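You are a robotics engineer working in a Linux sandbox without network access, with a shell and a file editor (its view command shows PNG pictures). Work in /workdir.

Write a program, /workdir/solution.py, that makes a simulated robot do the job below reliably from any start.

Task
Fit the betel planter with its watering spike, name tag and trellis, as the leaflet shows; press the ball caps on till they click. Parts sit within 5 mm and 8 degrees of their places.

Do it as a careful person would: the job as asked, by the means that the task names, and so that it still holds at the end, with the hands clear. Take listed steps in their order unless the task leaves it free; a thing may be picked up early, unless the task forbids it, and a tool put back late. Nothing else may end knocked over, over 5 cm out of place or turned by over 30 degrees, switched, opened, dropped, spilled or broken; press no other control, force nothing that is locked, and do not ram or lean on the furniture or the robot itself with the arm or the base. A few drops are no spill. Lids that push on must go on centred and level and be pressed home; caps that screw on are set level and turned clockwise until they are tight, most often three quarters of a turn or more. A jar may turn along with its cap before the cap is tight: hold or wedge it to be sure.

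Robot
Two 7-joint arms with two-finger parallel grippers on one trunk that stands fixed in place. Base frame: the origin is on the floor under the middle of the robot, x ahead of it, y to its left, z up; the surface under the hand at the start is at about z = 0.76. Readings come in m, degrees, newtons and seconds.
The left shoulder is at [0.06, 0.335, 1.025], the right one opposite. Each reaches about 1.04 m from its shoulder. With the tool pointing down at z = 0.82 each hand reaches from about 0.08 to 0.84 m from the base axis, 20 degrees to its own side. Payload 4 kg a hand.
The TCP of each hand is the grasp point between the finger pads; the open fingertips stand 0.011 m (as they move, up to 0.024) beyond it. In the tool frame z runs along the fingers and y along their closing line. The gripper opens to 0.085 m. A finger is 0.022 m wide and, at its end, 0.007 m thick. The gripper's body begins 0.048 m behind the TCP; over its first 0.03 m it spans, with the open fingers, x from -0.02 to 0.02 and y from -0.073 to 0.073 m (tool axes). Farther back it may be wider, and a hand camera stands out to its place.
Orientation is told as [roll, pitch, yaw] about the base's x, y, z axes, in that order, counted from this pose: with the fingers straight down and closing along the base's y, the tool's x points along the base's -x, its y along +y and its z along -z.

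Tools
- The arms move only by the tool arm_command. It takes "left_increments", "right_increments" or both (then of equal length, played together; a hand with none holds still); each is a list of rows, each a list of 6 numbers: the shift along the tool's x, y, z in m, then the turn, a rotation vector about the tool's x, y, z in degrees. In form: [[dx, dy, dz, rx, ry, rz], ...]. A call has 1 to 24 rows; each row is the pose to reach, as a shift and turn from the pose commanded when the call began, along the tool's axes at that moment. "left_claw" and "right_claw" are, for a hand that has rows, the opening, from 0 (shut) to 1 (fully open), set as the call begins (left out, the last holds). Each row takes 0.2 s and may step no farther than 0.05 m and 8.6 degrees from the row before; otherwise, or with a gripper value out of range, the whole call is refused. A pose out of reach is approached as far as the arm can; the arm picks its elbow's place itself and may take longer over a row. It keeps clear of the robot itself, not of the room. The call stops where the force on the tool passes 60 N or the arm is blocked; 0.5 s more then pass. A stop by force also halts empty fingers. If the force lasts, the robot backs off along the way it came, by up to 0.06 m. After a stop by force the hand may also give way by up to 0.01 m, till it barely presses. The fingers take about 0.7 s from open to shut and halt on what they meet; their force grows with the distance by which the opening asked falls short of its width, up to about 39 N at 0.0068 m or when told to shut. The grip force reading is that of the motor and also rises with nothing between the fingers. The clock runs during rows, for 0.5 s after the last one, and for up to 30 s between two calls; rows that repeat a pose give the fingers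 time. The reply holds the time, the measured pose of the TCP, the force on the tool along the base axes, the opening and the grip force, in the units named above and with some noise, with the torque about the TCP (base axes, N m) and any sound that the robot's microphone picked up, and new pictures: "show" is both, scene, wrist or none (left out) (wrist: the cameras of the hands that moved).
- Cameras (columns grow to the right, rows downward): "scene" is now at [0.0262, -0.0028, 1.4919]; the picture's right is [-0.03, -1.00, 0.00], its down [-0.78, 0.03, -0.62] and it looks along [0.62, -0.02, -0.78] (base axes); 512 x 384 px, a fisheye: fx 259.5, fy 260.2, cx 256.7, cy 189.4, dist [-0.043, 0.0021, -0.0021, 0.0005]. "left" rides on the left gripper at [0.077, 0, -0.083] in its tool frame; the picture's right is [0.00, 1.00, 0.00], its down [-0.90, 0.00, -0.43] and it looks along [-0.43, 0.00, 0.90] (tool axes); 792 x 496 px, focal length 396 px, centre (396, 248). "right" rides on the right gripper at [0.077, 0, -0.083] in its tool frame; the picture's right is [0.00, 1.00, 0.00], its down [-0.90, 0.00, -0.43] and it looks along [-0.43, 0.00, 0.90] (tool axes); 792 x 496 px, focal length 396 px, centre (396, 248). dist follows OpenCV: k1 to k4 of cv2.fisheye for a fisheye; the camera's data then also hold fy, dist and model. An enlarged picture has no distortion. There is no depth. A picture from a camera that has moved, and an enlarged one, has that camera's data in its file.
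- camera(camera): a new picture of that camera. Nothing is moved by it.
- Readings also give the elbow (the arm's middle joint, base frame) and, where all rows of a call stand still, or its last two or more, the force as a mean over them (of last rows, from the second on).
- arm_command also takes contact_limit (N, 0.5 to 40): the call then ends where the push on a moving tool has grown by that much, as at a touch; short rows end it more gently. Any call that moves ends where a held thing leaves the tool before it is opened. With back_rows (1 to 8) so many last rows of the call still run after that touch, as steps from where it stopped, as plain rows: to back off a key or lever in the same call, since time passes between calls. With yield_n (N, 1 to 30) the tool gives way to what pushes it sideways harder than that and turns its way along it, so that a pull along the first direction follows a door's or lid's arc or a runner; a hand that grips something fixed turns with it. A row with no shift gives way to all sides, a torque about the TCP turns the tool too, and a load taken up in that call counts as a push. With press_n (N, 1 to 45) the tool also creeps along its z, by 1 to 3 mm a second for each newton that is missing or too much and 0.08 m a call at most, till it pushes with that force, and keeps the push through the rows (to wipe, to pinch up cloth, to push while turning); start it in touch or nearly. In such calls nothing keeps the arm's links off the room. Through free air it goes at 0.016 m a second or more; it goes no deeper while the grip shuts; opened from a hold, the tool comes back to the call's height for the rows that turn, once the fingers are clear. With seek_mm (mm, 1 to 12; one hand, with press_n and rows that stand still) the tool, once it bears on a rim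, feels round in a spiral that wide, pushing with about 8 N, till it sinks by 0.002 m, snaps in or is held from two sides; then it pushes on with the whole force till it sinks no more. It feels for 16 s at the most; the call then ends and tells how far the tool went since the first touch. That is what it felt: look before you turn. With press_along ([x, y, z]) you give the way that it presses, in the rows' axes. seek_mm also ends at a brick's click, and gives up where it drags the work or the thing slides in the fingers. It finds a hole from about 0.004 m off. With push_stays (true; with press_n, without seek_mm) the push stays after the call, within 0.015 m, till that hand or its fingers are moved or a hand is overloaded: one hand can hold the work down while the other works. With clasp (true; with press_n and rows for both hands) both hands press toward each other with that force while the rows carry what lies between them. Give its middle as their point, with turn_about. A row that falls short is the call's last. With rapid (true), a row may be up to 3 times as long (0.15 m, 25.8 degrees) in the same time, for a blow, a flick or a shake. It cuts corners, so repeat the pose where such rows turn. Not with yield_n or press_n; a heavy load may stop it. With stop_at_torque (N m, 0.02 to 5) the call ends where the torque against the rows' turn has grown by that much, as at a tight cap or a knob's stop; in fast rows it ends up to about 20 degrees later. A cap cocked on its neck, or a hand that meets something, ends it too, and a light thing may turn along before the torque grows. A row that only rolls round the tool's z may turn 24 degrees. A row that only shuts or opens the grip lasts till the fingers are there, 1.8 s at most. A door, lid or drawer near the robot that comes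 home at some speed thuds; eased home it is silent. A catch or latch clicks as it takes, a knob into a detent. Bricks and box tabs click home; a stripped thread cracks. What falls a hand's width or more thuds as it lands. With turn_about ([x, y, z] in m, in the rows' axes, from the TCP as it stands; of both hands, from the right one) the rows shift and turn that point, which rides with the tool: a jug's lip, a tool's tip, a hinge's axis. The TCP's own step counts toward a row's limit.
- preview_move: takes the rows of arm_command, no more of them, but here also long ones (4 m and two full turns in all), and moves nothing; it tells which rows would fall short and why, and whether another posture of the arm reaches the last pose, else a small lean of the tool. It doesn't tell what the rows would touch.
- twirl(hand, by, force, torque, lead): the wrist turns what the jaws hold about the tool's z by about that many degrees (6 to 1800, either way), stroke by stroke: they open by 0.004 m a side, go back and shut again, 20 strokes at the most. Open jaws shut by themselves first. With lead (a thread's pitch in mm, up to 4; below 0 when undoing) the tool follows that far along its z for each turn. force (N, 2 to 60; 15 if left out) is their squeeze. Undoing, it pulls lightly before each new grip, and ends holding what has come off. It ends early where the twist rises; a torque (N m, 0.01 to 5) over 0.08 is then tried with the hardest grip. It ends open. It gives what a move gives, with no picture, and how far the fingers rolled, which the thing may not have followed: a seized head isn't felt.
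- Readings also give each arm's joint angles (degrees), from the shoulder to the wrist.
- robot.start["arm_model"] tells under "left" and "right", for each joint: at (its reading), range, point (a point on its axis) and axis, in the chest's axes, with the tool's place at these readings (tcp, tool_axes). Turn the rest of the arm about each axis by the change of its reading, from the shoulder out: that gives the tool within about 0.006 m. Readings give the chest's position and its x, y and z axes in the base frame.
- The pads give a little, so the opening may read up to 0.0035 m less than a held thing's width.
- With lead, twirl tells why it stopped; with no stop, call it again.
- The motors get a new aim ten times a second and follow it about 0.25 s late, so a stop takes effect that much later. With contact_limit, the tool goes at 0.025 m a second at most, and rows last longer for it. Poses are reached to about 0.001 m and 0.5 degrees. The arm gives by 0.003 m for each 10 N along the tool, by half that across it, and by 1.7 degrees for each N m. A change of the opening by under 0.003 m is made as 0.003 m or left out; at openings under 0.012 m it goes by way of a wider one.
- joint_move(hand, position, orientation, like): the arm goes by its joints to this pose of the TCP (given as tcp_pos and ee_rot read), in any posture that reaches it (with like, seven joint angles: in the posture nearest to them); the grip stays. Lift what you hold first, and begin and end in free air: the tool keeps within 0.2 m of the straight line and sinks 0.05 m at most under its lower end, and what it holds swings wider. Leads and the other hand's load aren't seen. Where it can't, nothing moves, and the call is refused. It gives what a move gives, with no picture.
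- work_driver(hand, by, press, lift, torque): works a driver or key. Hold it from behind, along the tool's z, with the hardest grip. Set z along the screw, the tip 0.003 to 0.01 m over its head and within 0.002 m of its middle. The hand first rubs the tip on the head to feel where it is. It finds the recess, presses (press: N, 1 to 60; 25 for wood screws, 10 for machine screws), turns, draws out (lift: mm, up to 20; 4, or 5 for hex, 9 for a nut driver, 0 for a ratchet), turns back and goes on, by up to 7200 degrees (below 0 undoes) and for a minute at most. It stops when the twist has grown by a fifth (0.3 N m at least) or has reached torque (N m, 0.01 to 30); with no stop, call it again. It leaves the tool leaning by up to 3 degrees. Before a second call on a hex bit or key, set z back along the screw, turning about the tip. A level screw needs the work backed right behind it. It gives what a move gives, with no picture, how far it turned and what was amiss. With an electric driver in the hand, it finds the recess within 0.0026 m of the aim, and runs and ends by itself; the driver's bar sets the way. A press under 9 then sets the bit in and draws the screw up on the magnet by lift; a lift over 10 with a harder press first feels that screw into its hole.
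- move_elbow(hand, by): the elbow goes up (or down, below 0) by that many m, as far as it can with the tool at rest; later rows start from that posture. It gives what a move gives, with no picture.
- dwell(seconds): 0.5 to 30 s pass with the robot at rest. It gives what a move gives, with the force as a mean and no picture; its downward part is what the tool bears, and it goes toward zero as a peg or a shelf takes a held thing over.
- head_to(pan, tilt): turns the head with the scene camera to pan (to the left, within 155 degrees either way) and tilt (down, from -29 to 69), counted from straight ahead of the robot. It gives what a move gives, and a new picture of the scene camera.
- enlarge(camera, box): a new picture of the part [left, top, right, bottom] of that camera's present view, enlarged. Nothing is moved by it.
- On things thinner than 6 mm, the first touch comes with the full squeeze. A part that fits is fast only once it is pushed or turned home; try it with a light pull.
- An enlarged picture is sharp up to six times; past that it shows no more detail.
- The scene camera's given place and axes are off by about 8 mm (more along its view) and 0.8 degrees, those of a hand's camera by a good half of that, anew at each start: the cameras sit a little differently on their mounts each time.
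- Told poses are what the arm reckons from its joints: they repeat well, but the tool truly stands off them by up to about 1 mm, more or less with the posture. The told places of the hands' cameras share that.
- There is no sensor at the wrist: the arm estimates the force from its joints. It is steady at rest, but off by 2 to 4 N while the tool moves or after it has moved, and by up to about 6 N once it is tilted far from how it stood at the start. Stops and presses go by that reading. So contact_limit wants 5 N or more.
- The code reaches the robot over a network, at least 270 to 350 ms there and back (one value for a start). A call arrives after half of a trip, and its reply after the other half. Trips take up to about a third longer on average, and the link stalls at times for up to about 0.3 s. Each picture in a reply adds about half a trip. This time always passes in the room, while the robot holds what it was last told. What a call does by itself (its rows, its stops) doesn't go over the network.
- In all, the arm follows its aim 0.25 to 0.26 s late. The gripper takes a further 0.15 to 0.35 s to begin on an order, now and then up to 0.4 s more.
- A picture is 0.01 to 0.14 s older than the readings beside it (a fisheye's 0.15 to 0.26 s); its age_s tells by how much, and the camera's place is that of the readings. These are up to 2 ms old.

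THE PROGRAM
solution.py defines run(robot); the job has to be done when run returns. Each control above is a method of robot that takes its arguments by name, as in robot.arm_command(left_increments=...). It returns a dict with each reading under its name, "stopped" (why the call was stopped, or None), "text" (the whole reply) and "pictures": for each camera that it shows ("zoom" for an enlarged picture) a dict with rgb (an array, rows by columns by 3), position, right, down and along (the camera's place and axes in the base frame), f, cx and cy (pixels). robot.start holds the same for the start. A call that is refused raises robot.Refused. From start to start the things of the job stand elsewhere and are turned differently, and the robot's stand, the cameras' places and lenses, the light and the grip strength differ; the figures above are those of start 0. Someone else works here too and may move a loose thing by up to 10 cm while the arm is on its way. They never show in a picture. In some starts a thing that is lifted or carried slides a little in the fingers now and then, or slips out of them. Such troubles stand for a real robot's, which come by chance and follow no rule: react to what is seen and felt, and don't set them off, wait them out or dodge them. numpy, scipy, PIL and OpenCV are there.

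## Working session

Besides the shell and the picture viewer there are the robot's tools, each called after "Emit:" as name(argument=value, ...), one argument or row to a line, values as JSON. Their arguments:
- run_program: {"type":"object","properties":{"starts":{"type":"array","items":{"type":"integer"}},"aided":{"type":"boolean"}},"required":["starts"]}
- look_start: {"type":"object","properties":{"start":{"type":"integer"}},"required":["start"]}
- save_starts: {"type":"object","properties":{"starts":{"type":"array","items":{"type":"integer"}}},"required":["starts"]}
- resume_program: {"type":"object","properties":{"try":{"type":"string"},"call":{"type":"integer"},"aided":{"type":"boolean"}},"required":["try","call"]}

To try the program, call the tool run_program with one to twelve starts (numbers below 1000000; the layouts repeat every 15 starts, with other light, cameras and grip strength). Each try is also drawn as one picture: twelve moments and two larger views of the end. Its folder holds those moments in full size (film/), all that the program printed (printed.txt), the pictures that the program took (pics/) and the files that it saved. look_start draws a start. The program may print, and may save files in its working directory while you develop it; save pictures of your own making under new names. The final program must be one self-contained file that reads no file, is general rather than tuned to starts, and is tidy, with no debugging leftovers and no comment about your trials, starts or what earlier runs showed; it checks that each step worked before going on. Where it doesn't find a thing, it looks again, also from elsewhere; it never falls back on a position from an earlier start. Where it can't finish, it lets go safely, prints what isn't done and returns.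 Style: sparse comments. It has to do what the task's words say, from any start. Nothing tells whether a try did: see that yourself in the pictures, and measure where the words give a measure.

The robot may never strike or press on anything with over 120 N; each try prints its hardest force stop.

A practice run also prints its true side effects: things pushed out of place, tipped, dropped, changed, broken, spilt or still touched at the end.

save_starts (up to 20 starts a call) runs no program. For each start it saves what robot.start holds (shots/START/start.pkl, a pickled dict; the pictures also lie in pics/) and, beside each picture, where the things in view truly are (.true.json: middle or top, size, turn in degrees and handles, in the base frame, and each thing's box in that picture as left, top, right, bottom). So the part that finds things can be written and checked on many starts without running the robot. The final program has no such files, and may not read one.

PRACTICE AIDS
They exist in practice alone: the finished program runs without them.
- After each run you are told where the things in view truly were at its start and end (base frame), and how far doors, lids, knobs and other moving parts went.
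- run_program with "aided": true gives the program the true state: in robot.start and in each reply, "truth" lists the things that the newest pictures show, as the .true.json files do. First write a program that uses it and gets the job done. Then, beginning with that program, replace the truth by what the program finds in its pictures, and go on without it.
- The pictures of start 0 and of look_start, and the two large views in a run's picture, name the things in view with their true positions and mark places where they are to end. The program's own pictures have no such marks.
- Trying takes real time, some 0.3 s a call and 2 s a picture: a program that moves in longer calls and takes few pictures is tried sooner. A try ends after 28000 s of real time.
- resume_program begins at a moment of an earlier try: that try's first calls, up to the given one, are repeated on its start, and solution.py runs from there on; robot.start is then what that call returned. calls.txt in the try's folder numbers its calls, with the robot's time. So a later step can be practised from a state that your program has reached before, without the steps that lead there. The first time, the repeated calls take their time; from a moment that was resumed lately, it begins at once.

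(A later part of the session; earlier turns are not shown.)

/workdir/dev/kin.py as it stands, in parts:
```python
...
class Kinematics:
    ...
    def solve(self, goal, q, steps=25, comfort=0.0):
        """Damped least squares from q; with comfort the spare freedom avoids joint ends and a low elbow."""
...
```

View /workdir/pics/m.png

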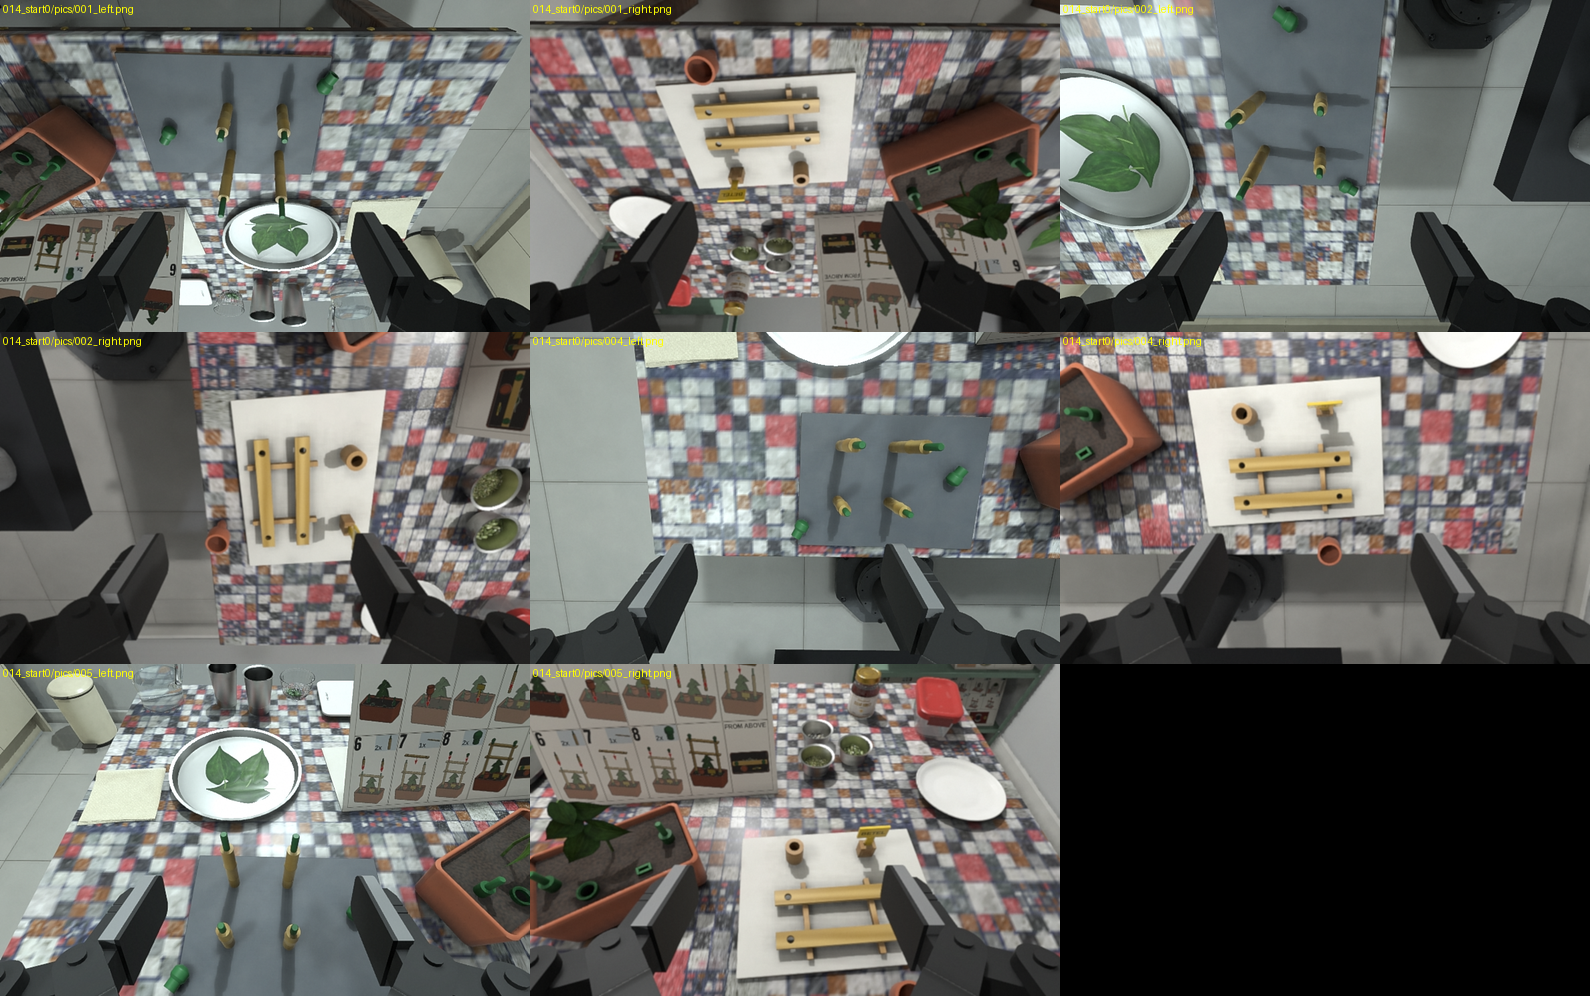

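```bash
mkdir -p /workdir/src && cd /workdir && cat > src/a_geometry.py <<'E'
"""Fits the betel planter with its spike, tag and trellis, guided by the two hand cameras."""
import itertools

import cv2
import numpy as np
from scipy.optimize import least_squares
from scipy.spatial.transform import Rotation

MM = 0.001
DEG = np.pi / 180
EX, EY, UP = np.eye(3)
FINGERS_DOWN = np.diag([-1.0, 1.0, -1.0])


class Failed(Exception):
    """A step that did not work out."""


# ---------------------------------------------------------------- geometry

def norm(v):
    return np.linalg.norm(v, axis=-1)


def unit(v):
    v = np.asarray(v, float)
    return v / np.maximum(norm(v), 1e-12)[..., None]


def turn(vector):
    return Rotation.from_rotvec(vector).as_matrix()


def rotvec(R):
    return Rotation.from_matrix(R).as_rotvec()


def frame(p=(0, 0, 0), R=np.eye(3)):
    T = np.eye(4)
    T[:3, :3], T[:3, 3] = R, p
    return T


def spin(degrees, axis=UP):
    return frame(R=turn(axis * degrees * DEG))


def offset(x=0.0, y=0.0, z=0.0):
    return frame(np.array([x, y, z]) * MM)


def inv(T):
    return frame(-T[:3, :3].T @ T[:3, 3], T[:3, :3].T)


def apply(T, P):
    return np.asarray(P, float) @ T[:3, :3].T + T[:3, 3]


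def shifted(T, d):
    return frame(T[:3, 3] + d, T[:3, :3])


def hand_axes(heading, tilt):
    """Fingers down, then swung up by tilt toward heading; above zero tilt the camera is on top."""
    return turn(UP * (heading + 180) * DEG) @ turn(EY * tilt * DEG) @ FINGERS_DOWN


E
cat > src/b_shapes.py <<'E'
# ---------------------------------------------------------------- the things

GREEN, BAMBOO, YELLOW, CLAY, WOOD, OTHER = range(6)


class Shape:
    """Upright frusta, each (colour, z0, z1, size at z0, size at z1, x, y) in mm.

    A size is a radius or the half sides of a rectangle. Thin OTHER pieces stand for openings.
    """

    def __init__(self, *pieces):
        pieces = [p + (0, 0)[len(p) - 5:] for p in pieces]
        self.colour = np.array([p[0] for p in pieces])
        self.round = np.array([np.isscalar(p[3]) for p in pieces])
        self.z = np.array([p[1:3] for p in pieces]) * MM
        self.size = np.array([[np.broadcast_to(s, 2) for s in p[3:5]] for p in pieces]) * MM
        self.xy = np.array([p[5:] for p in pieces]) * MM
        self.slope = (self.size[:, 1] - self.size[:, 0]) / np.diff(self.z)
        self.corners, self.faces = (np.array(a) for a in zip(*map(self._polytope, range(len(pieces)))))
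        points = self.corners.reshape(-1, 3)
        self.centre = (points.min(0) + points.max(0)) / 2
        self.radius = norm(points - self.centre).max()

    def _polytope(self, i):
        a = np.arange(24) * 15 * DEG if self.round[i] else np.repeat(np.arange(4), 6) * 90 * DEG
        out = np.c_[np.cos(a), np.sin(a)]
        rim = out if self.round[i] else out + out[:, ::-1] * [-1, 1]
        corners = np.vstack([np.c_[self.xy[i] + rim * s, np.full(24, z)] for s, z in zip(self.size[i], self.z[i])])
        slope = out ** 2 @ self.slope[i]
        sides = np.c_[out, -slope, out @ self.xy[i] + out ** 2 @ self.size[i, 0] - slope * self.z[i, 0]]
        faces = np.vstack([sides, [0, 0, -1, -self.z[i, 0]], [0, 0, 1, self.z[i, 1]]])
        return corners, faces / norm(faces[:, :3])[:, None]

    def distance(self, P):
        z = P[:, 2, None]
        size = self.size[:, 0] + self.slope * (np.clip(z, *self.z.T) - self.z[:, 0])[..., None]
        d = np.abs(P[:, None, :2] - self.xy)
        d = np.stack([np.where(self.round, norm(d), d[..., 0]) - size[..., 0],
                      np.where(self.round, -1.0, d[..., 1] - size[..., 1]),
                      np.maximum(self.z[:, 0] - z, z - self.z[:, 1])], -1)
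        return (norm(np.maximum(d, 0)) + np.minimum(d.max(-1), 0)).min(1)

    def cast(self, eye, rays, shrink):
        """Distance along each ray to the first piece, and its colour."""
        faces = self.faces.astype('f4')
        room = faces[..., 3] - shrink - faces[..., :3] @ eye.astype('f4')
        rate = (rays.astype('f4') @ faces[..., :3].reshape(-1, 3).T).reshape(len(rays), *room.shape) + 1e-12
        t = room / rate
        enter, leave = np.where(rate < 0, t, 0).max(2), np.where(rate > 0, t, np.inf).min(2)
        enter[enter >= leave] = np.inf
        return enter.min(1), self.colour[enter.argmin(1)]

    def edges(self, eye, step):
        """Points and tangents on all rims, corners and limbs as seen from eye."""
        points, tangents = [], []

        def line(a, b):
            n = int(np.clip(norm(b - a) / step, 1, 24))
            points.append(a + (b - a) * ((np.arange(n) + 0.5) / n)[:, None])
            tangents.append(np.tile(unit(b - a), (n, 1)))

        for i, corners in enumerate(self.corners):
            if not self.round[i]:
                low, high = corners[::6].reshape(2, 4, 3)
                for k in range(4):
                    line(low[k], low[k - 1]), line(high[k], high[k - 1]), line(low[k], high[k])
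                continue
            radii, seen_from = self.size[i, :, 0], eye[:2] - self.xy[i]
            for r, z in zip(radii, self.z[i]):
                a = np.linspace(0, 2 * np.pi, int(np.clip(2 * np.pi * r / step, 8, 48)), endpoint=False)
                points.append(np.c_[self.xy[i] + r * np.c_[np.cos(a), np.sin(a)], np.full(len(a), z)])
                tangents.append(np.c_[-np.sin(a), np.cos(a), 0 * a])
            ratio = (radii[0] + self.slope[i, 0] * (eye[2] - self.z[i, 0])) / max(norm(seen_from), 1e-9)
            if abs(ratio) < 1:
                for a in np.arctan2(seen_from[1], seen_from[0]) + np.arccos(ratio) * np.array([1, -1]):
                    line(*np.c_[self.xy[i] + radii[:, None] * [np.cos(a), np.sin(a)], self.z[i]])
        return np.vstack(points), np.vstack(tangents)


def rod(colour, z0, z1, size, x=0, y=0):
    return colour, z0, z1, size, size, x, y


def cane(shoulder, top):
    return Shape(rod(BAMBOO, 0, shoulder, 8.5), rod(GREEN, shoulder, top - 2, 4.5), (GREEN, top - 2, top, 4.5, 3.3))


def peg(x):
    return rod(GREEN, 75, 90, 9, x), rod(GREEN, 90, 112.5, 4.5, x), (GREEN, 112.5, 114.5, 4.5, 3.3, x, 0)


SOCKET, SLOT = (-35.3, -30.4), (35, -34.1)
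SHAPES = {
    'planter': Shape(
        (CLAY, 0, 74, (92, 47), (100, 55)), rod(OTHER, 74, 75, (99, 54)),
        rod(CLAY, 74, 81, (105, 3), 0, 57), rod(CLAY, 74, 81, (105, 3), 0, -57),
        rod(CLAY, 74, 81, (3, 54), 102), rod(CLAY, 74, 81, (3, 54), -102), *peg(75), *peg(-75),
        rod(GREEN, 75, 78, 12.5, *SOCKET), rod(OTHER, 78, 78.05, 8.7, *SOCKET),
        rod(GREEN, 75, 79, (9.75, 5.75), *SLOT), rod(OTHER, 79, 79.05, (6.6, 2.6), *SLOT)),
    'plant': Shape(rod(OTHER, 75, 187, (45, 10), 0, 12)),
    'rack': Shape(
        rod(OTHER, 0, 8, (150, 110)), rod(WOOD, 8, 18, (4, 55), 48, -40), rod(WOOD, 8, 18, (4, 55), -48, -40),
        rod(WOOD, 8, 45, 15, -60, 65), rod(OTHER, 45, 45.05, 8.7, -60, 65), rod(WOOD, 8, 45, (11, 7), 60, 65)),
    'spike': Shape((CLAY, 0, 8, 4, 8), rod(CLAY, 8, 32, 8), (CLAY, 32, 42, 8, 18), rod(CLAY, 42, 68, 18),
                   rod(OTHER, 68, 68.05, 15)),
    'tag': Shape((YELLOW, 0, 8, (1.5, 2), (6, 2)), rod(YELLOW, 8, 52, (6, 2)), rod(YELLOW, 52, 78, (23, 2))),
    'long cane': cane(110, 143),
    'short cane': cane(70, 89),
    'rung': Shape(rod(BAMBOO, 0, 8, (95, 11)),
                  *(rod(OTHER, z, z + 0.05, 5.4, x) for z in (-0.05, 8) for x in (-75, 75))),
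    'cap': Shape(rod(GREEN, 0, 12, 8.5), (GREEN, 12, 16, 8.5, 11.5), rod(GREEN, 16, 25, 11.5), (GREEN, 25, 31, 11.5, 5)),
}


class Thing:
    def __init__(self, kind, pose):
        self.kind, self.shape, self.pose = kind, SHAPES[kind], pose

    @property
    def centre(self):
        return apply(self.pose, self.shape.centre)

    @property
    def bottom(self):
        return apply(self.pose, self.shape.corners)[..., 2].min()


def cast(things, eye, rays, shrink=0.0):
    depth, colour = np.full(len(rays), np.inf), np.full(len(rays), OTHER)
    for thing in things:
        near = np.flatnonzero(norm(np.cross(rays, thing.centre - eye)) < thing.shape.radius)
        if len(near):
            t, c = thing.shape.cast(apply(inv(thing.pose), eye), rays[near] @ thing.pose[:3, :3], shrink)
            first = t < depth[near]
            depth[near[first]], colour[near[first]] = t[first], c[first]
    return depth, colour


def finger_reach(gap):
    """How far the fingertips stand beyond the TCP."""
    return (np.sqrt(57.5 ** 2 - (gap / MM / 2 - 5.7) ** 2) - 33) * MM


def finger_balls(gap):
    """Both fingers and their linkage as balls (x, y, z, radius) in the tool frame."""
    y, z = gap / MM / 2, finger_reach(gap) / MM
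    swing = 0.8 * (1 - gap / 0.0854)
    heel, knuckle = np.array([y + 25.5, z - 51]), np.array([30.6 + 31.7 * np.cos(swing - 0.12),
                                                            -83.5 + 31.7 * np.sin(swing - 0.12)])
    pivot, root = np.array([y + 7.5, z - 44.5]), np.array([13.2, -77.5])
    balls = [(x, y + 3.5, z - back, 3.5) for x in (-7.5, -2.5, 2.5, 7.5) for back in (3, 9, 15, 21, 27, 33)]
    balls += [(x, y + out, z - back, r) for x in (-6, 6) for out, back, r in ((8, 22, 5), (10, 33, 7), (17, 43, 8))]
    balls += [(x, *(heel + (knuckle - heel) * s), 9) for x in (-6, 6) for s in (0, 0.33, 0.67, 1)]
    balls += [(x, *(pivot + (root - pivot) * s), 7) for x in (-12, 0, 12) for s in (0, 0.3, 0.6)]
    balls = np.array(balls) * MM
    return np.vstack([balls, balls * [1, -1, 1, 1]])


BODY_BALLS = np.array(
    [(0, y, -85, 24) for y in (-35, 35)] + [(0, 0, -z, r) for z, r in ((95, 38), (125, 42), (165, 48), (210, 48), (255, 48))]
    + [(-42, 0, -z, 26) for z in (92, 122)] + [(80, y, -85, 26) for y in (-8, 8)] + [(50, 0, -105, 22)]
    + [(56, y, -140, 32) for y in (-24, 24)]) * MM


E
cat > src/c_vision.py <<'E'
# ---------------------------------------------------------------- vision

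class Camera:
    """What is learnt about a hand camera: its error on the mount and its colour cast."""

    def __init__(self):
        self.mount, self.white = np.eye(4), np.ones(3, 'f4')


class View:
    def __init__(self, picture, camera, hand, gap):
        axes = np.stack([picture['right'], picture['down'], picture['along']], 1)
        self.told = frame(picture['position'], Rotation.from_matrix(axes).as_matrix())
        self.camera, self.rgb, self.f = camera, np.asarray(picture['rgb']), picture['f']
        self.middle = np.array([picture['cx'], picture['cy']]) - 0.5
        self.size = np.array(self.rgb.shape[1::-1])
        balls = finger_balls(gap)
        self.fingers = np.c_[apply(hand, balls[:, :3]), balls[:, 3]]

    @property
    def pose(self):
        return self.told @ self.camera.mount

    @property
    def eye(self):
        return self.pose[:3, 3]

    def project(self, P):
        c = apply(inv(self.pose), P)
        return self.middle + self.f * c[..., :2] / np.maximum(c[..., 2:], MM)

    def hit(self, pixels, z):
        """Where the pixels' rays meet the level z."""
        pose = self.pose
        rays = (pixels - self.middle) / self.f @ pose[:3, :2].T + pose[:3, 2]
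        return pose[:3, 3] + rays * ((z - pose[2, 3]) / np.minimum(rays[..., 2], -1e-3))[..., None]

    def shows(self, P, border=3):
        pixels = self.project(P)
        to = self.fingers[:, :3] - self.eye
        along = unit(P - self.eye) @ to.T
        hidden = ((to ** 2).sum(1) - along ** 2 < self.fingers[:, 3] ** 2) & (along < norm(P - self.eye)[:, None])
        return ((pixels > border) & (pixels < self.size - 1 - border)).all(1) & ~hidden.any(1)


def calibrate(views, table):
    """Fits the cameras' mounts and the table's height so that the cloth's pattern agrees in all views."""
    sift, found, pairs = cv2.SIFT_create(1500, contrastThreshold=0.02), [], []
    for view in views:
        keys, marks = sift.detectAndCompute(cv2.cvtColor(view.rgb, cv2.COLOR_RGB2GRAY), None)
        if len(keys) > 20:
            found.append((view, np.array([k.pt for k in keys]) - 0.25, marks))
    for (a, pixels_a, marks_a), (b, pixels_b, marks_b) in itertools.combinations(found, 2):
        matches = np.array([(m.queryIdx, m.trainIdx) for m, n in cv2.BFMatcher().knnMatch(marks_a, marks_b, k=2)
                            if m.distance < 0.8 * n.distance], int).reshape(-1, 2)
        u, v = pixels_a[matches[:, 0]], pixels_b[matches[:, 1]]
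        close = np.flatnonzero(norm(a.hit(u, table) - b.hit(v, table)) < 0.025)
        if len(close) >= 15:
            close = close[::1 + len(close) // 80]
            pairs.append((a, u[close], b, v[close]))
    cameras = list(dict.fromkeys(view.camera for view in views))

    def misfit(x):
        for camera, error in zip(cameras, x[1:].reshape(-1, 6)):
            camera.mount = frame(error[:3] * MM, turn(error[3:] * 0.1 * DEG))
        z = table + x[0] * MM
        return np.concatenate([(a.hit(u, z) - b.hit(v, z))[:, :2].ravel() / MM for a, u, b, v in pairs] + [x / 20])

    x = np.zeros(1 + 6 * len(cameras))
    for scale in (4, 1, 0.5):
        x = least_squares(misfit, x, loss='cauchy', f_scale=scale, max_nfev=15).x
    return table + x[0] * MM, np.median(np.abs(misfit(x))) * MM


E
cat > dev/load.py <<'E'
import glob,pickle,time,sys
import numpy as np
from PIL import Image
np.set_printoptions(precision=2,suppress=True,linewidth=170)
exec(compile(''.join(open(f).read() for f in sorted(glob.glob('/workdir/src/[a-y]_*.py'))),'src','exec'))
def pose_of(r,h): return frame(r[h+'_tcp_pos'],Rotation.from_euler('xyz',r[h+'_ee_rot'],degrees=True).as_matrix()@FINGERS_DOWN)
def pack(ims,out,W=1600):
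    x=y=hm=0; pos=[]
    for i in ims:
        if x+i.shape[1]>W: x=0;y+=hm;hm=0
        pos.append((x,y)); x+=i.shape[1]+4; hm=max(hm,i.shape[0]+4)
    M=np.zeros((y+hm,W,3),'u1')
    for i,(x,y) in zip(ims,pos): M[y:y+i.shape[0],x:x+i.shape[1]]=i[:,:W-x]
    Image.fromarray(M).save(out)
def survey(path):
    log=pickle.load(open(path,'rb')); cams={h:Camera() for h in('left','right')}
    views=[View(r['pictures'][h],cams[h],pose_of(r,h),r[h+'_finger_gap']) for r in log for h in cams if h in r['pictures']]
    truth={}
    for r in log:
        for t in r['truth']: truth[(t['name'],tuple(t['centre']))]=t
    return cams,views,list(truth.values())
E
cat > dev/e1.py <<'E'
exec(open('/workdir/dev/load.py').read())
out={}
for f in sorted(glob.glob('runs/014_start*/log.pkl')):
    cams,views,truth=survey(f); t=time.time()
    z,e=calibrate(views,0.76)
    print(f,round(time.time()-t,1),'z',round(z*1e3,2),'e',round(e*1e3,2),[np.r_[c.mount[:3,3]*1e3,rotvec(c.mount[:3,:3])/DEG] for c in cams.values()])
    out[f]={h:c.mount for h,c in cams.items()}
pickle.dump(out,open('dev/mounts.pkl','wb'))
print(truth[:2],[t for t in truth if t['name']=='leaflet'])
E
python dev/e1.py
```

```text
runs/014_start0/log.pkl 4.0 z 760.3 e 0.34 [array([ 2.99,  0.64, -2.39, -0.21, -0.15, -0.07]), array([ 1.28,  4.59, -3.24, -0.39,  0.53,  0.02])]
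runs/014_start1/log.pkl 3.9 z 759.7 e 0.48 [array([ 1.24, -0.46, -6.92,  0.3 ,  0.73, -0.15]), array([ 0.29, -3.82,  5.1 ,  0.4 ,  0.5 ,  0.67])]
runs/014_start10/log.pkl 4.1 z 760.07 e 0.38 [array([-2.82,  1.25, -5.98, -0.77, -0.36, -0.31]), array([-0.4 ,  0.2 ,  8.82,  0.39, -0.08, -0.11])]
runs/014_start11/log.pkl 3.9 z 760.03 e 0.47 [array([2.21, 3.46, 2.57, 0.34, 0.15, 0.2 ]), array([-1.49, -0.03, -4.91, -0.2 ,  0.1 ,  0.22])]
runs/014_start4/log.pkl 3.7 z 759.78 e 0.33 [array([-2.38, -5.54,  5.99,  0.02,  0.08, -0.08]), array([ 0.04, -5.06,  1.25, -0.14,  0.16, -0.23])]
runs/014_start5/log.pkl 3.9 z 760.43 e 0.43 [array([ 0.14,  1.04,  1.16, -0.05,  0.45,  0.19]), array([-2.57,  1.16,  5.78, -0.11,  0.06, -0.36])]
runs/014_start6/log.pkl 4.3 z 760.43 e 0.63 [array([ 4.48,  1.04, -5.82,  0.11,  0.5 ,  0.17]), array([ 0.88, -1.12, -3.01,  0.12, -0.57,  0.17])]
runs/014_start7/log.pkl 4.3 z 759.69 e 0.39 [array([-4.14, -0.66, -4.84, -0.12, -0.23,  0.12]), array([ 1.7 ,  0.17,  4.12, -0.23, -0.09,  0.16])]
runs/014_start8/log.pkl 4.1 z 760.53 e 0.38 [array([ 1.36,  4.4 ,  0.06, -0.11,  0.12,  0.4 ]), array([-1.03, -0.24,  6.19,  0.41,  0.03, -0.36])]
[{'name': 'betel planter', 'centre': [0.594, 0.001, 0.854], 'size': [0.21, 0.12, 0.187], 'yaw': -35.0, 'tilt': 0, 'foot_top_z': [0.76, 0.947]}, {'name': 'long cane', 'centre': [0.628, 0.426, 0.839], 'size': [0.017, 0.017, 0.143], 'yaw': -94.0, 'tilt': 0, 'foot_top_z': [0.768, 0.911]}] [{'name': 'leaflet', 'centre': [0.9, 0.016, 0.893], 'size': [0.42, 0.193, 0.265], 'yaw': -79.0, 'tilt': 0, 'foot_top_z': [0.76, 1.025]}]
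```

```bash
cd /workdir && cat >> dev/load.py <<'E'
NAMES={'betel planter':'planter','long cane':'long cane','short cane':'short cane','rung':'rung','watering spike':'spike','name tag':'tag','ball cap':'cap','rung board':'rack'}
def true_things(truth):
    out=[]
    for t in truth:
        k=NAMES.get(t['name'])
        if not k: continue
        R=turn(UP*t['yaw']*DEG)@turn(EY*t['tilt']*DEG); c=np.array(t['centre'])
        if k in('planter','rack'): T=frame([c[0],c[1],t['foot_top_z'][0]],R)
        else: T=frame(c-R@SHAPES[k].centre,R)
        out.append(Thing(k,T)); out[-1].tilt=t['tilt']
        if k=='planter': out.append(Thing('plant',T)); out[-1].tilt=0
    return out
def dataset(pat='runs/014_start*/log.pkl'):
    M=pickle.load(open('/workdir/dev/mounts.pkl','rb'))
    for f in sorted(glob.glob(pat)):
        cams,views,truth=survey(f)
        for h in cams: cams[h].mount=M[f][h]
        yield f,cams,views,true_things(truth)
E
cat > dev/e2.py <<'E'
exec(open('/workdir/dev/load.py').read())
S={}
for f,cams,views,things in dataset():
    for h,cam in cams.items():
        vs=[v for v in views if v.camera is cam]
        px=np.vstack([v.rgb[::4,::4].reshape(-1,3) for v in vs]).astype('f4')
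        px=px[(px.max(1)<245)&(px.min(1)>70)]
        white=np.exp(np.median(np.log(px/px[:,1:2]),0))
        print(f[5:17],h,white,np.percentile(vs[3].rgb,[50,90,99]))
        for v in vs:
            uv=np.stack(np.meshgrid(np.arange(0,792,2),np.arange(0,496,2)),-1).reshape(-1,2)
            rays=unit((uv-v.middle)/v.f@v.pose[:3,:2].T+v.pose[:3,2])
            d,c=cast(things,v.eye,rays,0.0025*0+0.0); c=np.where(np.isfinite(d),c,6).reshape(248,396)
            ok=v.shows(v.eye+rays*0.3).reshape(248,396)
            ok=cv2.erode(ok.astype('u1'),np.ones((9,9)))>0
            W=v.hit(uv,0.76).reshape(248,396,3)
            im=cv2.GaussianBlur(v.rgb,(0,0),0.8)[::2,::2]/white
            for k in (0,1,2,3,4,6):
                m=cv2.erode((c==k).astype('u1'),np.ones((3,3) if k<6 else (9,9)))>0
                if k==2: m=c==k
                if k==6: m&=(W[...,0]>0.44)&(W[...,0]<0.72)&(np.abs(W[...,1])<0.6)
                S.setdefault(k,[]).append(im[m&ok])
pickle.dump(S,open('dev/colours.pkl','wb'))
E
python dev/e2.py && cat > dev/e3.py <<'E'
import pickle,numpy as np,cv2
from PIL import Image
S=pickle.load(open('/workdir/dev/colours.pkl','rb'))
ims=[]
for k,v in S.items():
    p=np.vstack(v).astype('f4'); hsv=cv2.cvtColor(p[None]/255,cv2.COLOR_RGB2HSV)[0]
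    h=(hsv[:,0]+30)%360
    H,_,_=np.histogram2d(hsv[:,1],h,bins=[200,260],range=[[0,1],[0,195]])
    H=(np.clip(H/np.percentile(H[H>0],99),0,1)**0.4*255).astype('u1')[::-1]
    im=cv2.applyColorMap(cv2.resize(H,(520,400),interpolation=0),cv2.COLORMAP_INFERNO)[...,::-1].copy()
    for hh in range(-15,165,15): x=int((hh+30)/195*520); cv2.line(im,(x,0),(x,400),(60,60,60)); cv2.putText(im,str(hh),(x,395),0,0.35,(255,255,255))
    for s in range(1,10): cv2.line(im,(0,400-s*40),(520,400-s*40),(60,60,60)); cv2.putText(im,str(s/10),(490,400-s*40),0,0.35,(255,255,255))
    cv2.putText(im,'green bamboo yellow clay wood other cloth'.split()[k],(300,20),0,0.6,(255,255,255)); ims.append(im)
    print(k,len(p),np.percentile(hsv[:,2],[2,10,50,90]))
Image.fromarray(np.vstack([np.hstack(ims[:3]),np.hstack(ims[3:])])).save('/workdir/pics/m.png')
E
python dev/e3.py
```

```text
014_start0/l left [0.94 1.   0.98] [126. 185. 254.]
014_start0/l right [1.01 1.   0.97] [121. 213. 248.]
014_start1/l left [1.08 1.   0.92] [ 82. 142. 234.]
014_start1/l right [1.05 1.   0.93] [107. 175. 207.]
014_start10/ left [1.03 1.   0.96] [ 84. 135. 243.]
014_start10/ right [1.06 1.   0.95] [100. 167. 196.]
014_start11/ left [1.02 1.   0.99] [102. 174. 211.]
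014_start11/ right [1.03 1.   0.94] [103. 167. 207.]
014_start4/l left [1.05 1.   0.95] [ 93. 143. 178.]
014_start4/l right [1.03 1.   0.95] [ 93. 157. 188.]
014_start5/l left [1.01 1.   0.96] [ 97. 158. 195.]
014_start5/l right [1.02 1.   0.95] [109. 172. 209.]
014_start6/l left [1.01 1.   0.97] [ 82. 132. 166.]
014_start6/l right [0.99 1.   0.94] [106. 170. 208.]
014_start7/l left [1.01 1.   0.94] [104. 168. 253.]
014_start7/l right [1.04 1.   0.94] [104. 167. 198.]
014_start8/l left [0.99 1.   0.96] [ 99. 159. 255.]
014_start8/l right [1.06 1.   0.93] [ 96. 177. 216.]
0 27656 [0.07843138 0.13333334 0.27450982 0.43137255]
1 126305 [0.27623901 0.36014706 0.64050198 0.74781644]
2 11386 [0.37022763 0.45250654 0.57444513 0.7751956 ]
3 141841 [0.2124467  0.25435898 0.37030226 0.62735289]
4 22992 [0.2284804  0.29850897 0.44607839 0.65404896]
6 2467888 [0.17064123 0.27479762 0.42207536 0.63636363]
```

View /workdir/pics/m.png

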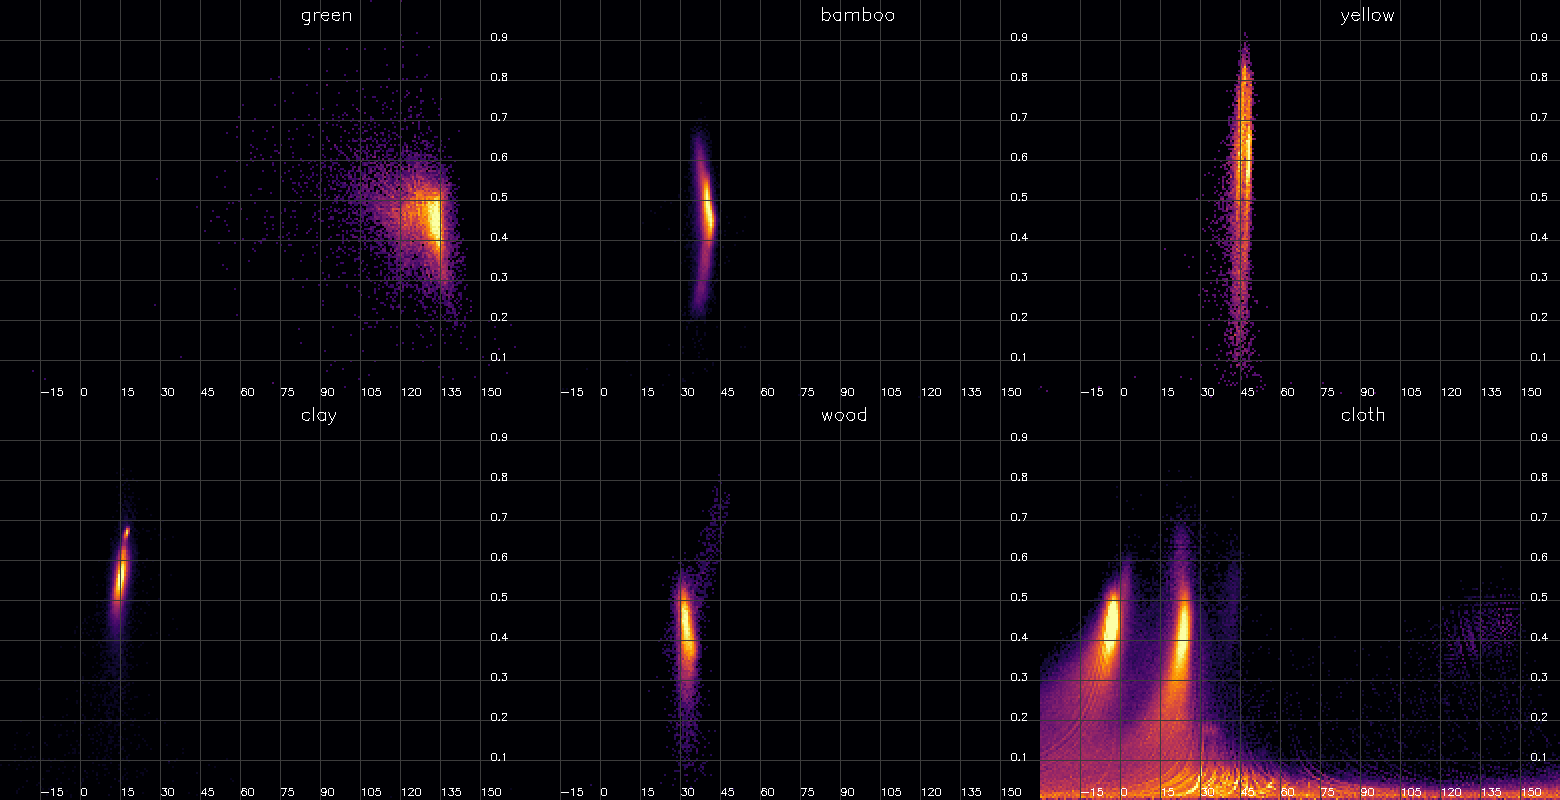

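```bash
cd /workdir && python - <<'E'
s=open('src/c_vision.py').read()
s=s.replace('''class Camera:
''','''# Per colour: hue, its tolerance, and the saturations between which it becomes certain.
COLOURS = np.array([(133, 24, 0.15, 0.3), (39.5, 5.5, 0.18, 0.33), (47.5, 5, 0.3, 0.5),
                    (14, 6, 0.22, 0.42), (31, 5, 0.18, 0.33)], 'f4')


def likeness(rgb):
    """How much each white-balanced pixel looks like each colour; the last entry is for OTHER."""
    hsv = cv2.cvtColor(rgb, cv2.COLOR_RGB2HSV)
    hue, width, pale, sure = COLOURS.T
    off = ((hsv[..., :1] - hue) / width) ** 2
    like = np.clip((hsv[..., 1:2] - pale) / (sure - pale), 0, 1) * np.clip(hsv[..., 2:] / 12 - 1, 0, 1) / (1 + off ** 3)
    return np.dstack([like, 0 * like[..., 0]])


class Camera:
''')
s=s.replace('''    def project(self, P):''','''    @functools.cached_property
    def image(self):
        return cv2.GaussianBlur(self.rgb.astype('f4') / self.camera.white, (0, 0), 0.7)

    def project(self, P):''')
s=s.replace('''

def calibrate(''','''
    def outline(self, thing, others):
        """The thing's visible edges: points, directions across them, and the colours behind and ahead."""
        eye, world = self.eye, [thing] + others
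        pixel = norm(thing.centre - eye) / self.f
        P, tangent = thing.shape.edges(apply(inv(thing.pose), eye), max(3 * pixel, 1.2 * MM))
        P, tangent = apply(thing.pose, P), tangent @ thing.pose[:3, :3].T
        across = np.cross(tangent, unit(P - eye))
        keep = np.flatnonzero(self.shows(P) & (norm(across) > 0.15))
        keep = keep[cast(world, eye, unit(P[keep] - eye), 0.2 * MM)[0] > norm(P[keep] - eye) - 0.5 * MM]
        P, across = P[keep], unit(across[keep])
        beside = across * max(1.2 * pixel, 0.5 * MM)
        colours = np.stack([cast(world, eye, unit(P + s * beside - eye))[1] for s in (-1, 1)], 1)
        keep = (colours[:, 0] != colours[:, 1]) & np.isin(colours, thing.shape.colour[thing.shape.colour != OTHER]).any(1)
        return P[keep], across[keep], colours[keep]

    def edge_evidence(self, P, across, colours, reach):
        """Offsets across each edge, and how much the picture looks like that edge at each of them."""
        pixels = self.project(P)
        step = (self.project(P + across * MM) - pixels) / MM
        pitch = np.maximum(0.5 / norm(step), reach / 20)
        offsets = pitch[:, None] * np.arange(-24, 25)
        at = (pixels[:, None] + offsets[..., None] * step[:, None]).astype('f4')
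        strip = cv2.remap(self.image, at, None, cv2.INTER_LINEAR, borderMode=cv2.BORDER_REPLICATE)
        like, rows = likeness(strip), np.arange(len(P))
        behind, ahead = like[rows, :, colours[:, 0]], like[rows, :, colours[:, 1]]
        own = np.maximum(behind[:, :-8], ahead[:, 8:])
        change = np.maximum(behind[:, :-8] - behind[:, 8:], ahead[:, 8:] - ahead[:, :-8]).clip(0)
        slope = norm(strip[:, 5:-3] - strip[:, 3:-5]) * own * (0.25 + change)
        return offsets[:, 4:-4], slope / (slope.max(1, keepdims=True) + 6), change


def fit(thing, views, others, slack, axes=np.eye(3), reach=5 * MM):
    """Moves the thing onto its edges in the views; slack is its freedom in mm and degrees along axes.

    Returns the share of its outline that the pictures bear out.
    """
    others = [o for o in others if o is not thing]
    slack, moved = np.repeat([MM, DEG], 3) * slack, np.zeros(6)
    for span in (reach, reach * 0.6, reach * 0.35, reach * 0.2):
        centre, rows = thing.centre, []
        for view in views:
            P, across, colours = view.outline(thing, others)
            if len(P):
                pixel = norm(P - view.eye) / view.f
                rows.append((np.c_[across @ axes, np.cross(P - centre, across) @ axes], pixel,
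                             *view.edge_evidence(P, across, colours, span)))
        if sum(len(r[0]) for r in rows) < 10:
            return 0.0
        J, pixel, offsets, evidence, change = (np.concatenate(a) for a in zip(*rows))
        step, each, noise = np.zeros(6), np.arange(len(J)), 0.6 * pixel + 0.3 * MM
        for width in span * np.array([1, 0.7, 0.5, 0.35, 0.25]):
            width = np.maximum(width, noise)
            off = (offsets - (J @ step)[:, None]) / width[:, None]
            best = (evidence * np.exp(-off ** 2 / 2)).argmax(1).clip(1, offsets.shape[1] - 2)
            a, b, c = (evidence[each, best + k] for k in (-1, 0, 1))
            peak = ((a - c) / np.minimum(2 * (a - 2 * b + c), -1e-6)).clip(-1, 1)
            found = offsets[each, best] + peak * (offsets[:, 1] - offsets[:, 0])
            weight = b / (1 + ((found - J @ step) / width) ** 2) ** 2 / noise ** 2
            step = np.linalg.solve(J.T * weight @ J + np.diag(slack ** -2), J.T * weight @ found - moved / slack ** 2)
        moved += step
        R = turn(axes @ step[3:])
        thing.pose = frame(centre + axes @ step[:3] - R @ centre, R) @ thing.pose
    return float(np.mean(change[each, best].clip(0, 0.5) * 2 * (np.abs(found - J @ step) < 1.5 * noise)))


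def white_balance(views):
    pixels = np.vstack([view.rgb[::4, ::4].reshape(-1, 3) for view in views]).astype('f4')
    pixels = pixels[(pixels.max(1) < 245) & (pixels.min(1) > 70)]
    return np.median(pixels / pixels[:, 1:2], 0)


def calibrate(''')
open('src/c_vision.py','w').write(s)
s=open('src/a_geometry.py').read()
s=s.replace('import itertools','import functools\nimport itertools')
open('src/a_geometry.py','w').write(s)
s=open('dev/load.py').read()
s=s.replace("        yield f,","        for c in cams.values(): c.white=white_balance([v for v in views if v.camera is c])\n        yield f,")
s+='''
def draw(view,things,others=None,scale=1,box=None):
    im=view.rgb; o=np.zeros(2)
    if box is not None:
        c=view.project(box[0][None])[0]; r=int(box[1]*view.f/norm(box[0]-view.eye)); o=np.round(c-r).astype(int)
        im=cv2.warpAffine(im,np.float32([[1,0,-o[0]],[0,1,-o[1]]]),(2*r,2*r)); scale=box[2]/(2*r)
    im=cv2.resize(im,None,fx=scale,fy=scale,interpolation=cv2.INTER_CUBIC)
    im=(255*(im/255.)**0.75).astype('u1')
    for t in things:
        P,a,c=view.outline(t,[x for x in (things if others is None else others) if x is not t])
        for u in (view.project(P)-o+0.5)*scale-0.5:
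            cv2.circle(im,(int(round(u[0])),int(round(u[1]))),1 if scale>1.5 else 0,(0,255,255) if t.kind!='rack' else (255,0,255),-1)
    return im
'''
open('dev/load.py','w').write(s)
E
cat > dev/e4.py <<'E'
exec(open('/workdir/dev/load.py').read())
ims=[]
PAL=np.array([(0,255,0),(255,200,120),(255,255,0),(255,60,0),(120,80,255),(0,0,0)],'f4')
for f,cams,views,things in dataset('runs/014_start[61]/log.pkl'):
    for v in views[6:12:1][:3]:
        ims.append(cv2.resize(v.rgb,None,fx=.66,fy=.66,interpolation=cv2.INTER_AREA))
    for v in views[6:12:1][:3]:
        ims.append(cv2.resize((likeness(v.image)@PAL).clip(0,255).astype('u1'),None,fx=.66,fy=.66,interpolation=cv2.INTER_AREA))
    for t in things:
        if t.kind=='plant' or t.tilt: continue
        u=Thing(t.kind,shifted(spin(0)@t.pose@spin(2),[0.003,-0.002,0.002])); t0=time.time()
        s=fit(u,views[4:12],[x for x in things if x is not t],(5,5,5,1,1,5))
        print(t.kind,round(s,2),(u.centre-t.centre)*1e3,rotvec(u.pose[:3,:3]@t.pose[:3,:3].T)/DEG,round(time.time()-t0,2))
pack(ims,'pics/m.png')
E
python dev/e4.py
```

```text
planter 0.71 [ 0.1  -0.3   1.76] [-0.03  0.21  0.05] 0.53
long cane 0.98 [0.14 0.35 0.06] [ 0.21 -0.12  2.  ] 0.1
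rung 0.72 [ 0.61 -0.08  1.13] [-0.82  0.2   0.32] 0.16
short cane 0.97 [0.07 0.18 0.54] [0.19 0.1  2.  ] 0.1
long cane 0.99 [0.18 0.05 0.36] [-0.04 -0.05  2.  ] 0.11
rung 0.75 [ 0.43 -0.71 -0.28] [-0.1   0.68  0.37] 0.16
short cane 0.97 [ 0.14 -0.02  0.43] [-0.03  0.01  2.  ] 0.1
spike 0.55 [ 0.62 -0.19  0.92] [-0.2  -0.5   2.02] 0.15
tag 0.91 [ 0.54 -1.36  0.99] [-0.1  -0.86  0.2 ] 0.12
rack 0.64 [-0.09  0.77 -0.47] [-0.15 -0.22 -0.43] 0.25
planter 0.71 [ 0.93 -1.91  0.13] [-2.48 -0.32 -0.7 ] 0.53
long cane 0.99 [ 1.17 -1.56  0.9 ] [ 0.28 -0.29  2.  ] 0.1
rung 0.86 [ 0.46 -0.57  0.38] [ 0.25 -0.27  0.18] 0.17
short cane 0.99 [ 1.85 -1.5   1.27] [ 0.25 -0.15  2.  ] 0.09
long cane 0.95 [ 1.25 -0.45  0.19] [ 0.12 -0.11  2.  ] 0.1
rung 0.86 [ 0.3  -0.71  0.26] [-0.24  0.25  0.15] 0.16
short cane 0.95 [ 1.46 -1.51  0.54] [ 0.27 -0.25  2.  ] 0.09
spike 0.61 [ 0.08 -1.37  1.21] [-0.45  0.03  2.01] 0.16
tag 0.97 [ 0.17 -0.66  0.06] [ 0.41 -1.27  0.53] 0.13
rack 0.66 [ 0.71 -2.01  0.98] [0.11 0.76 0.99] 0.27
```

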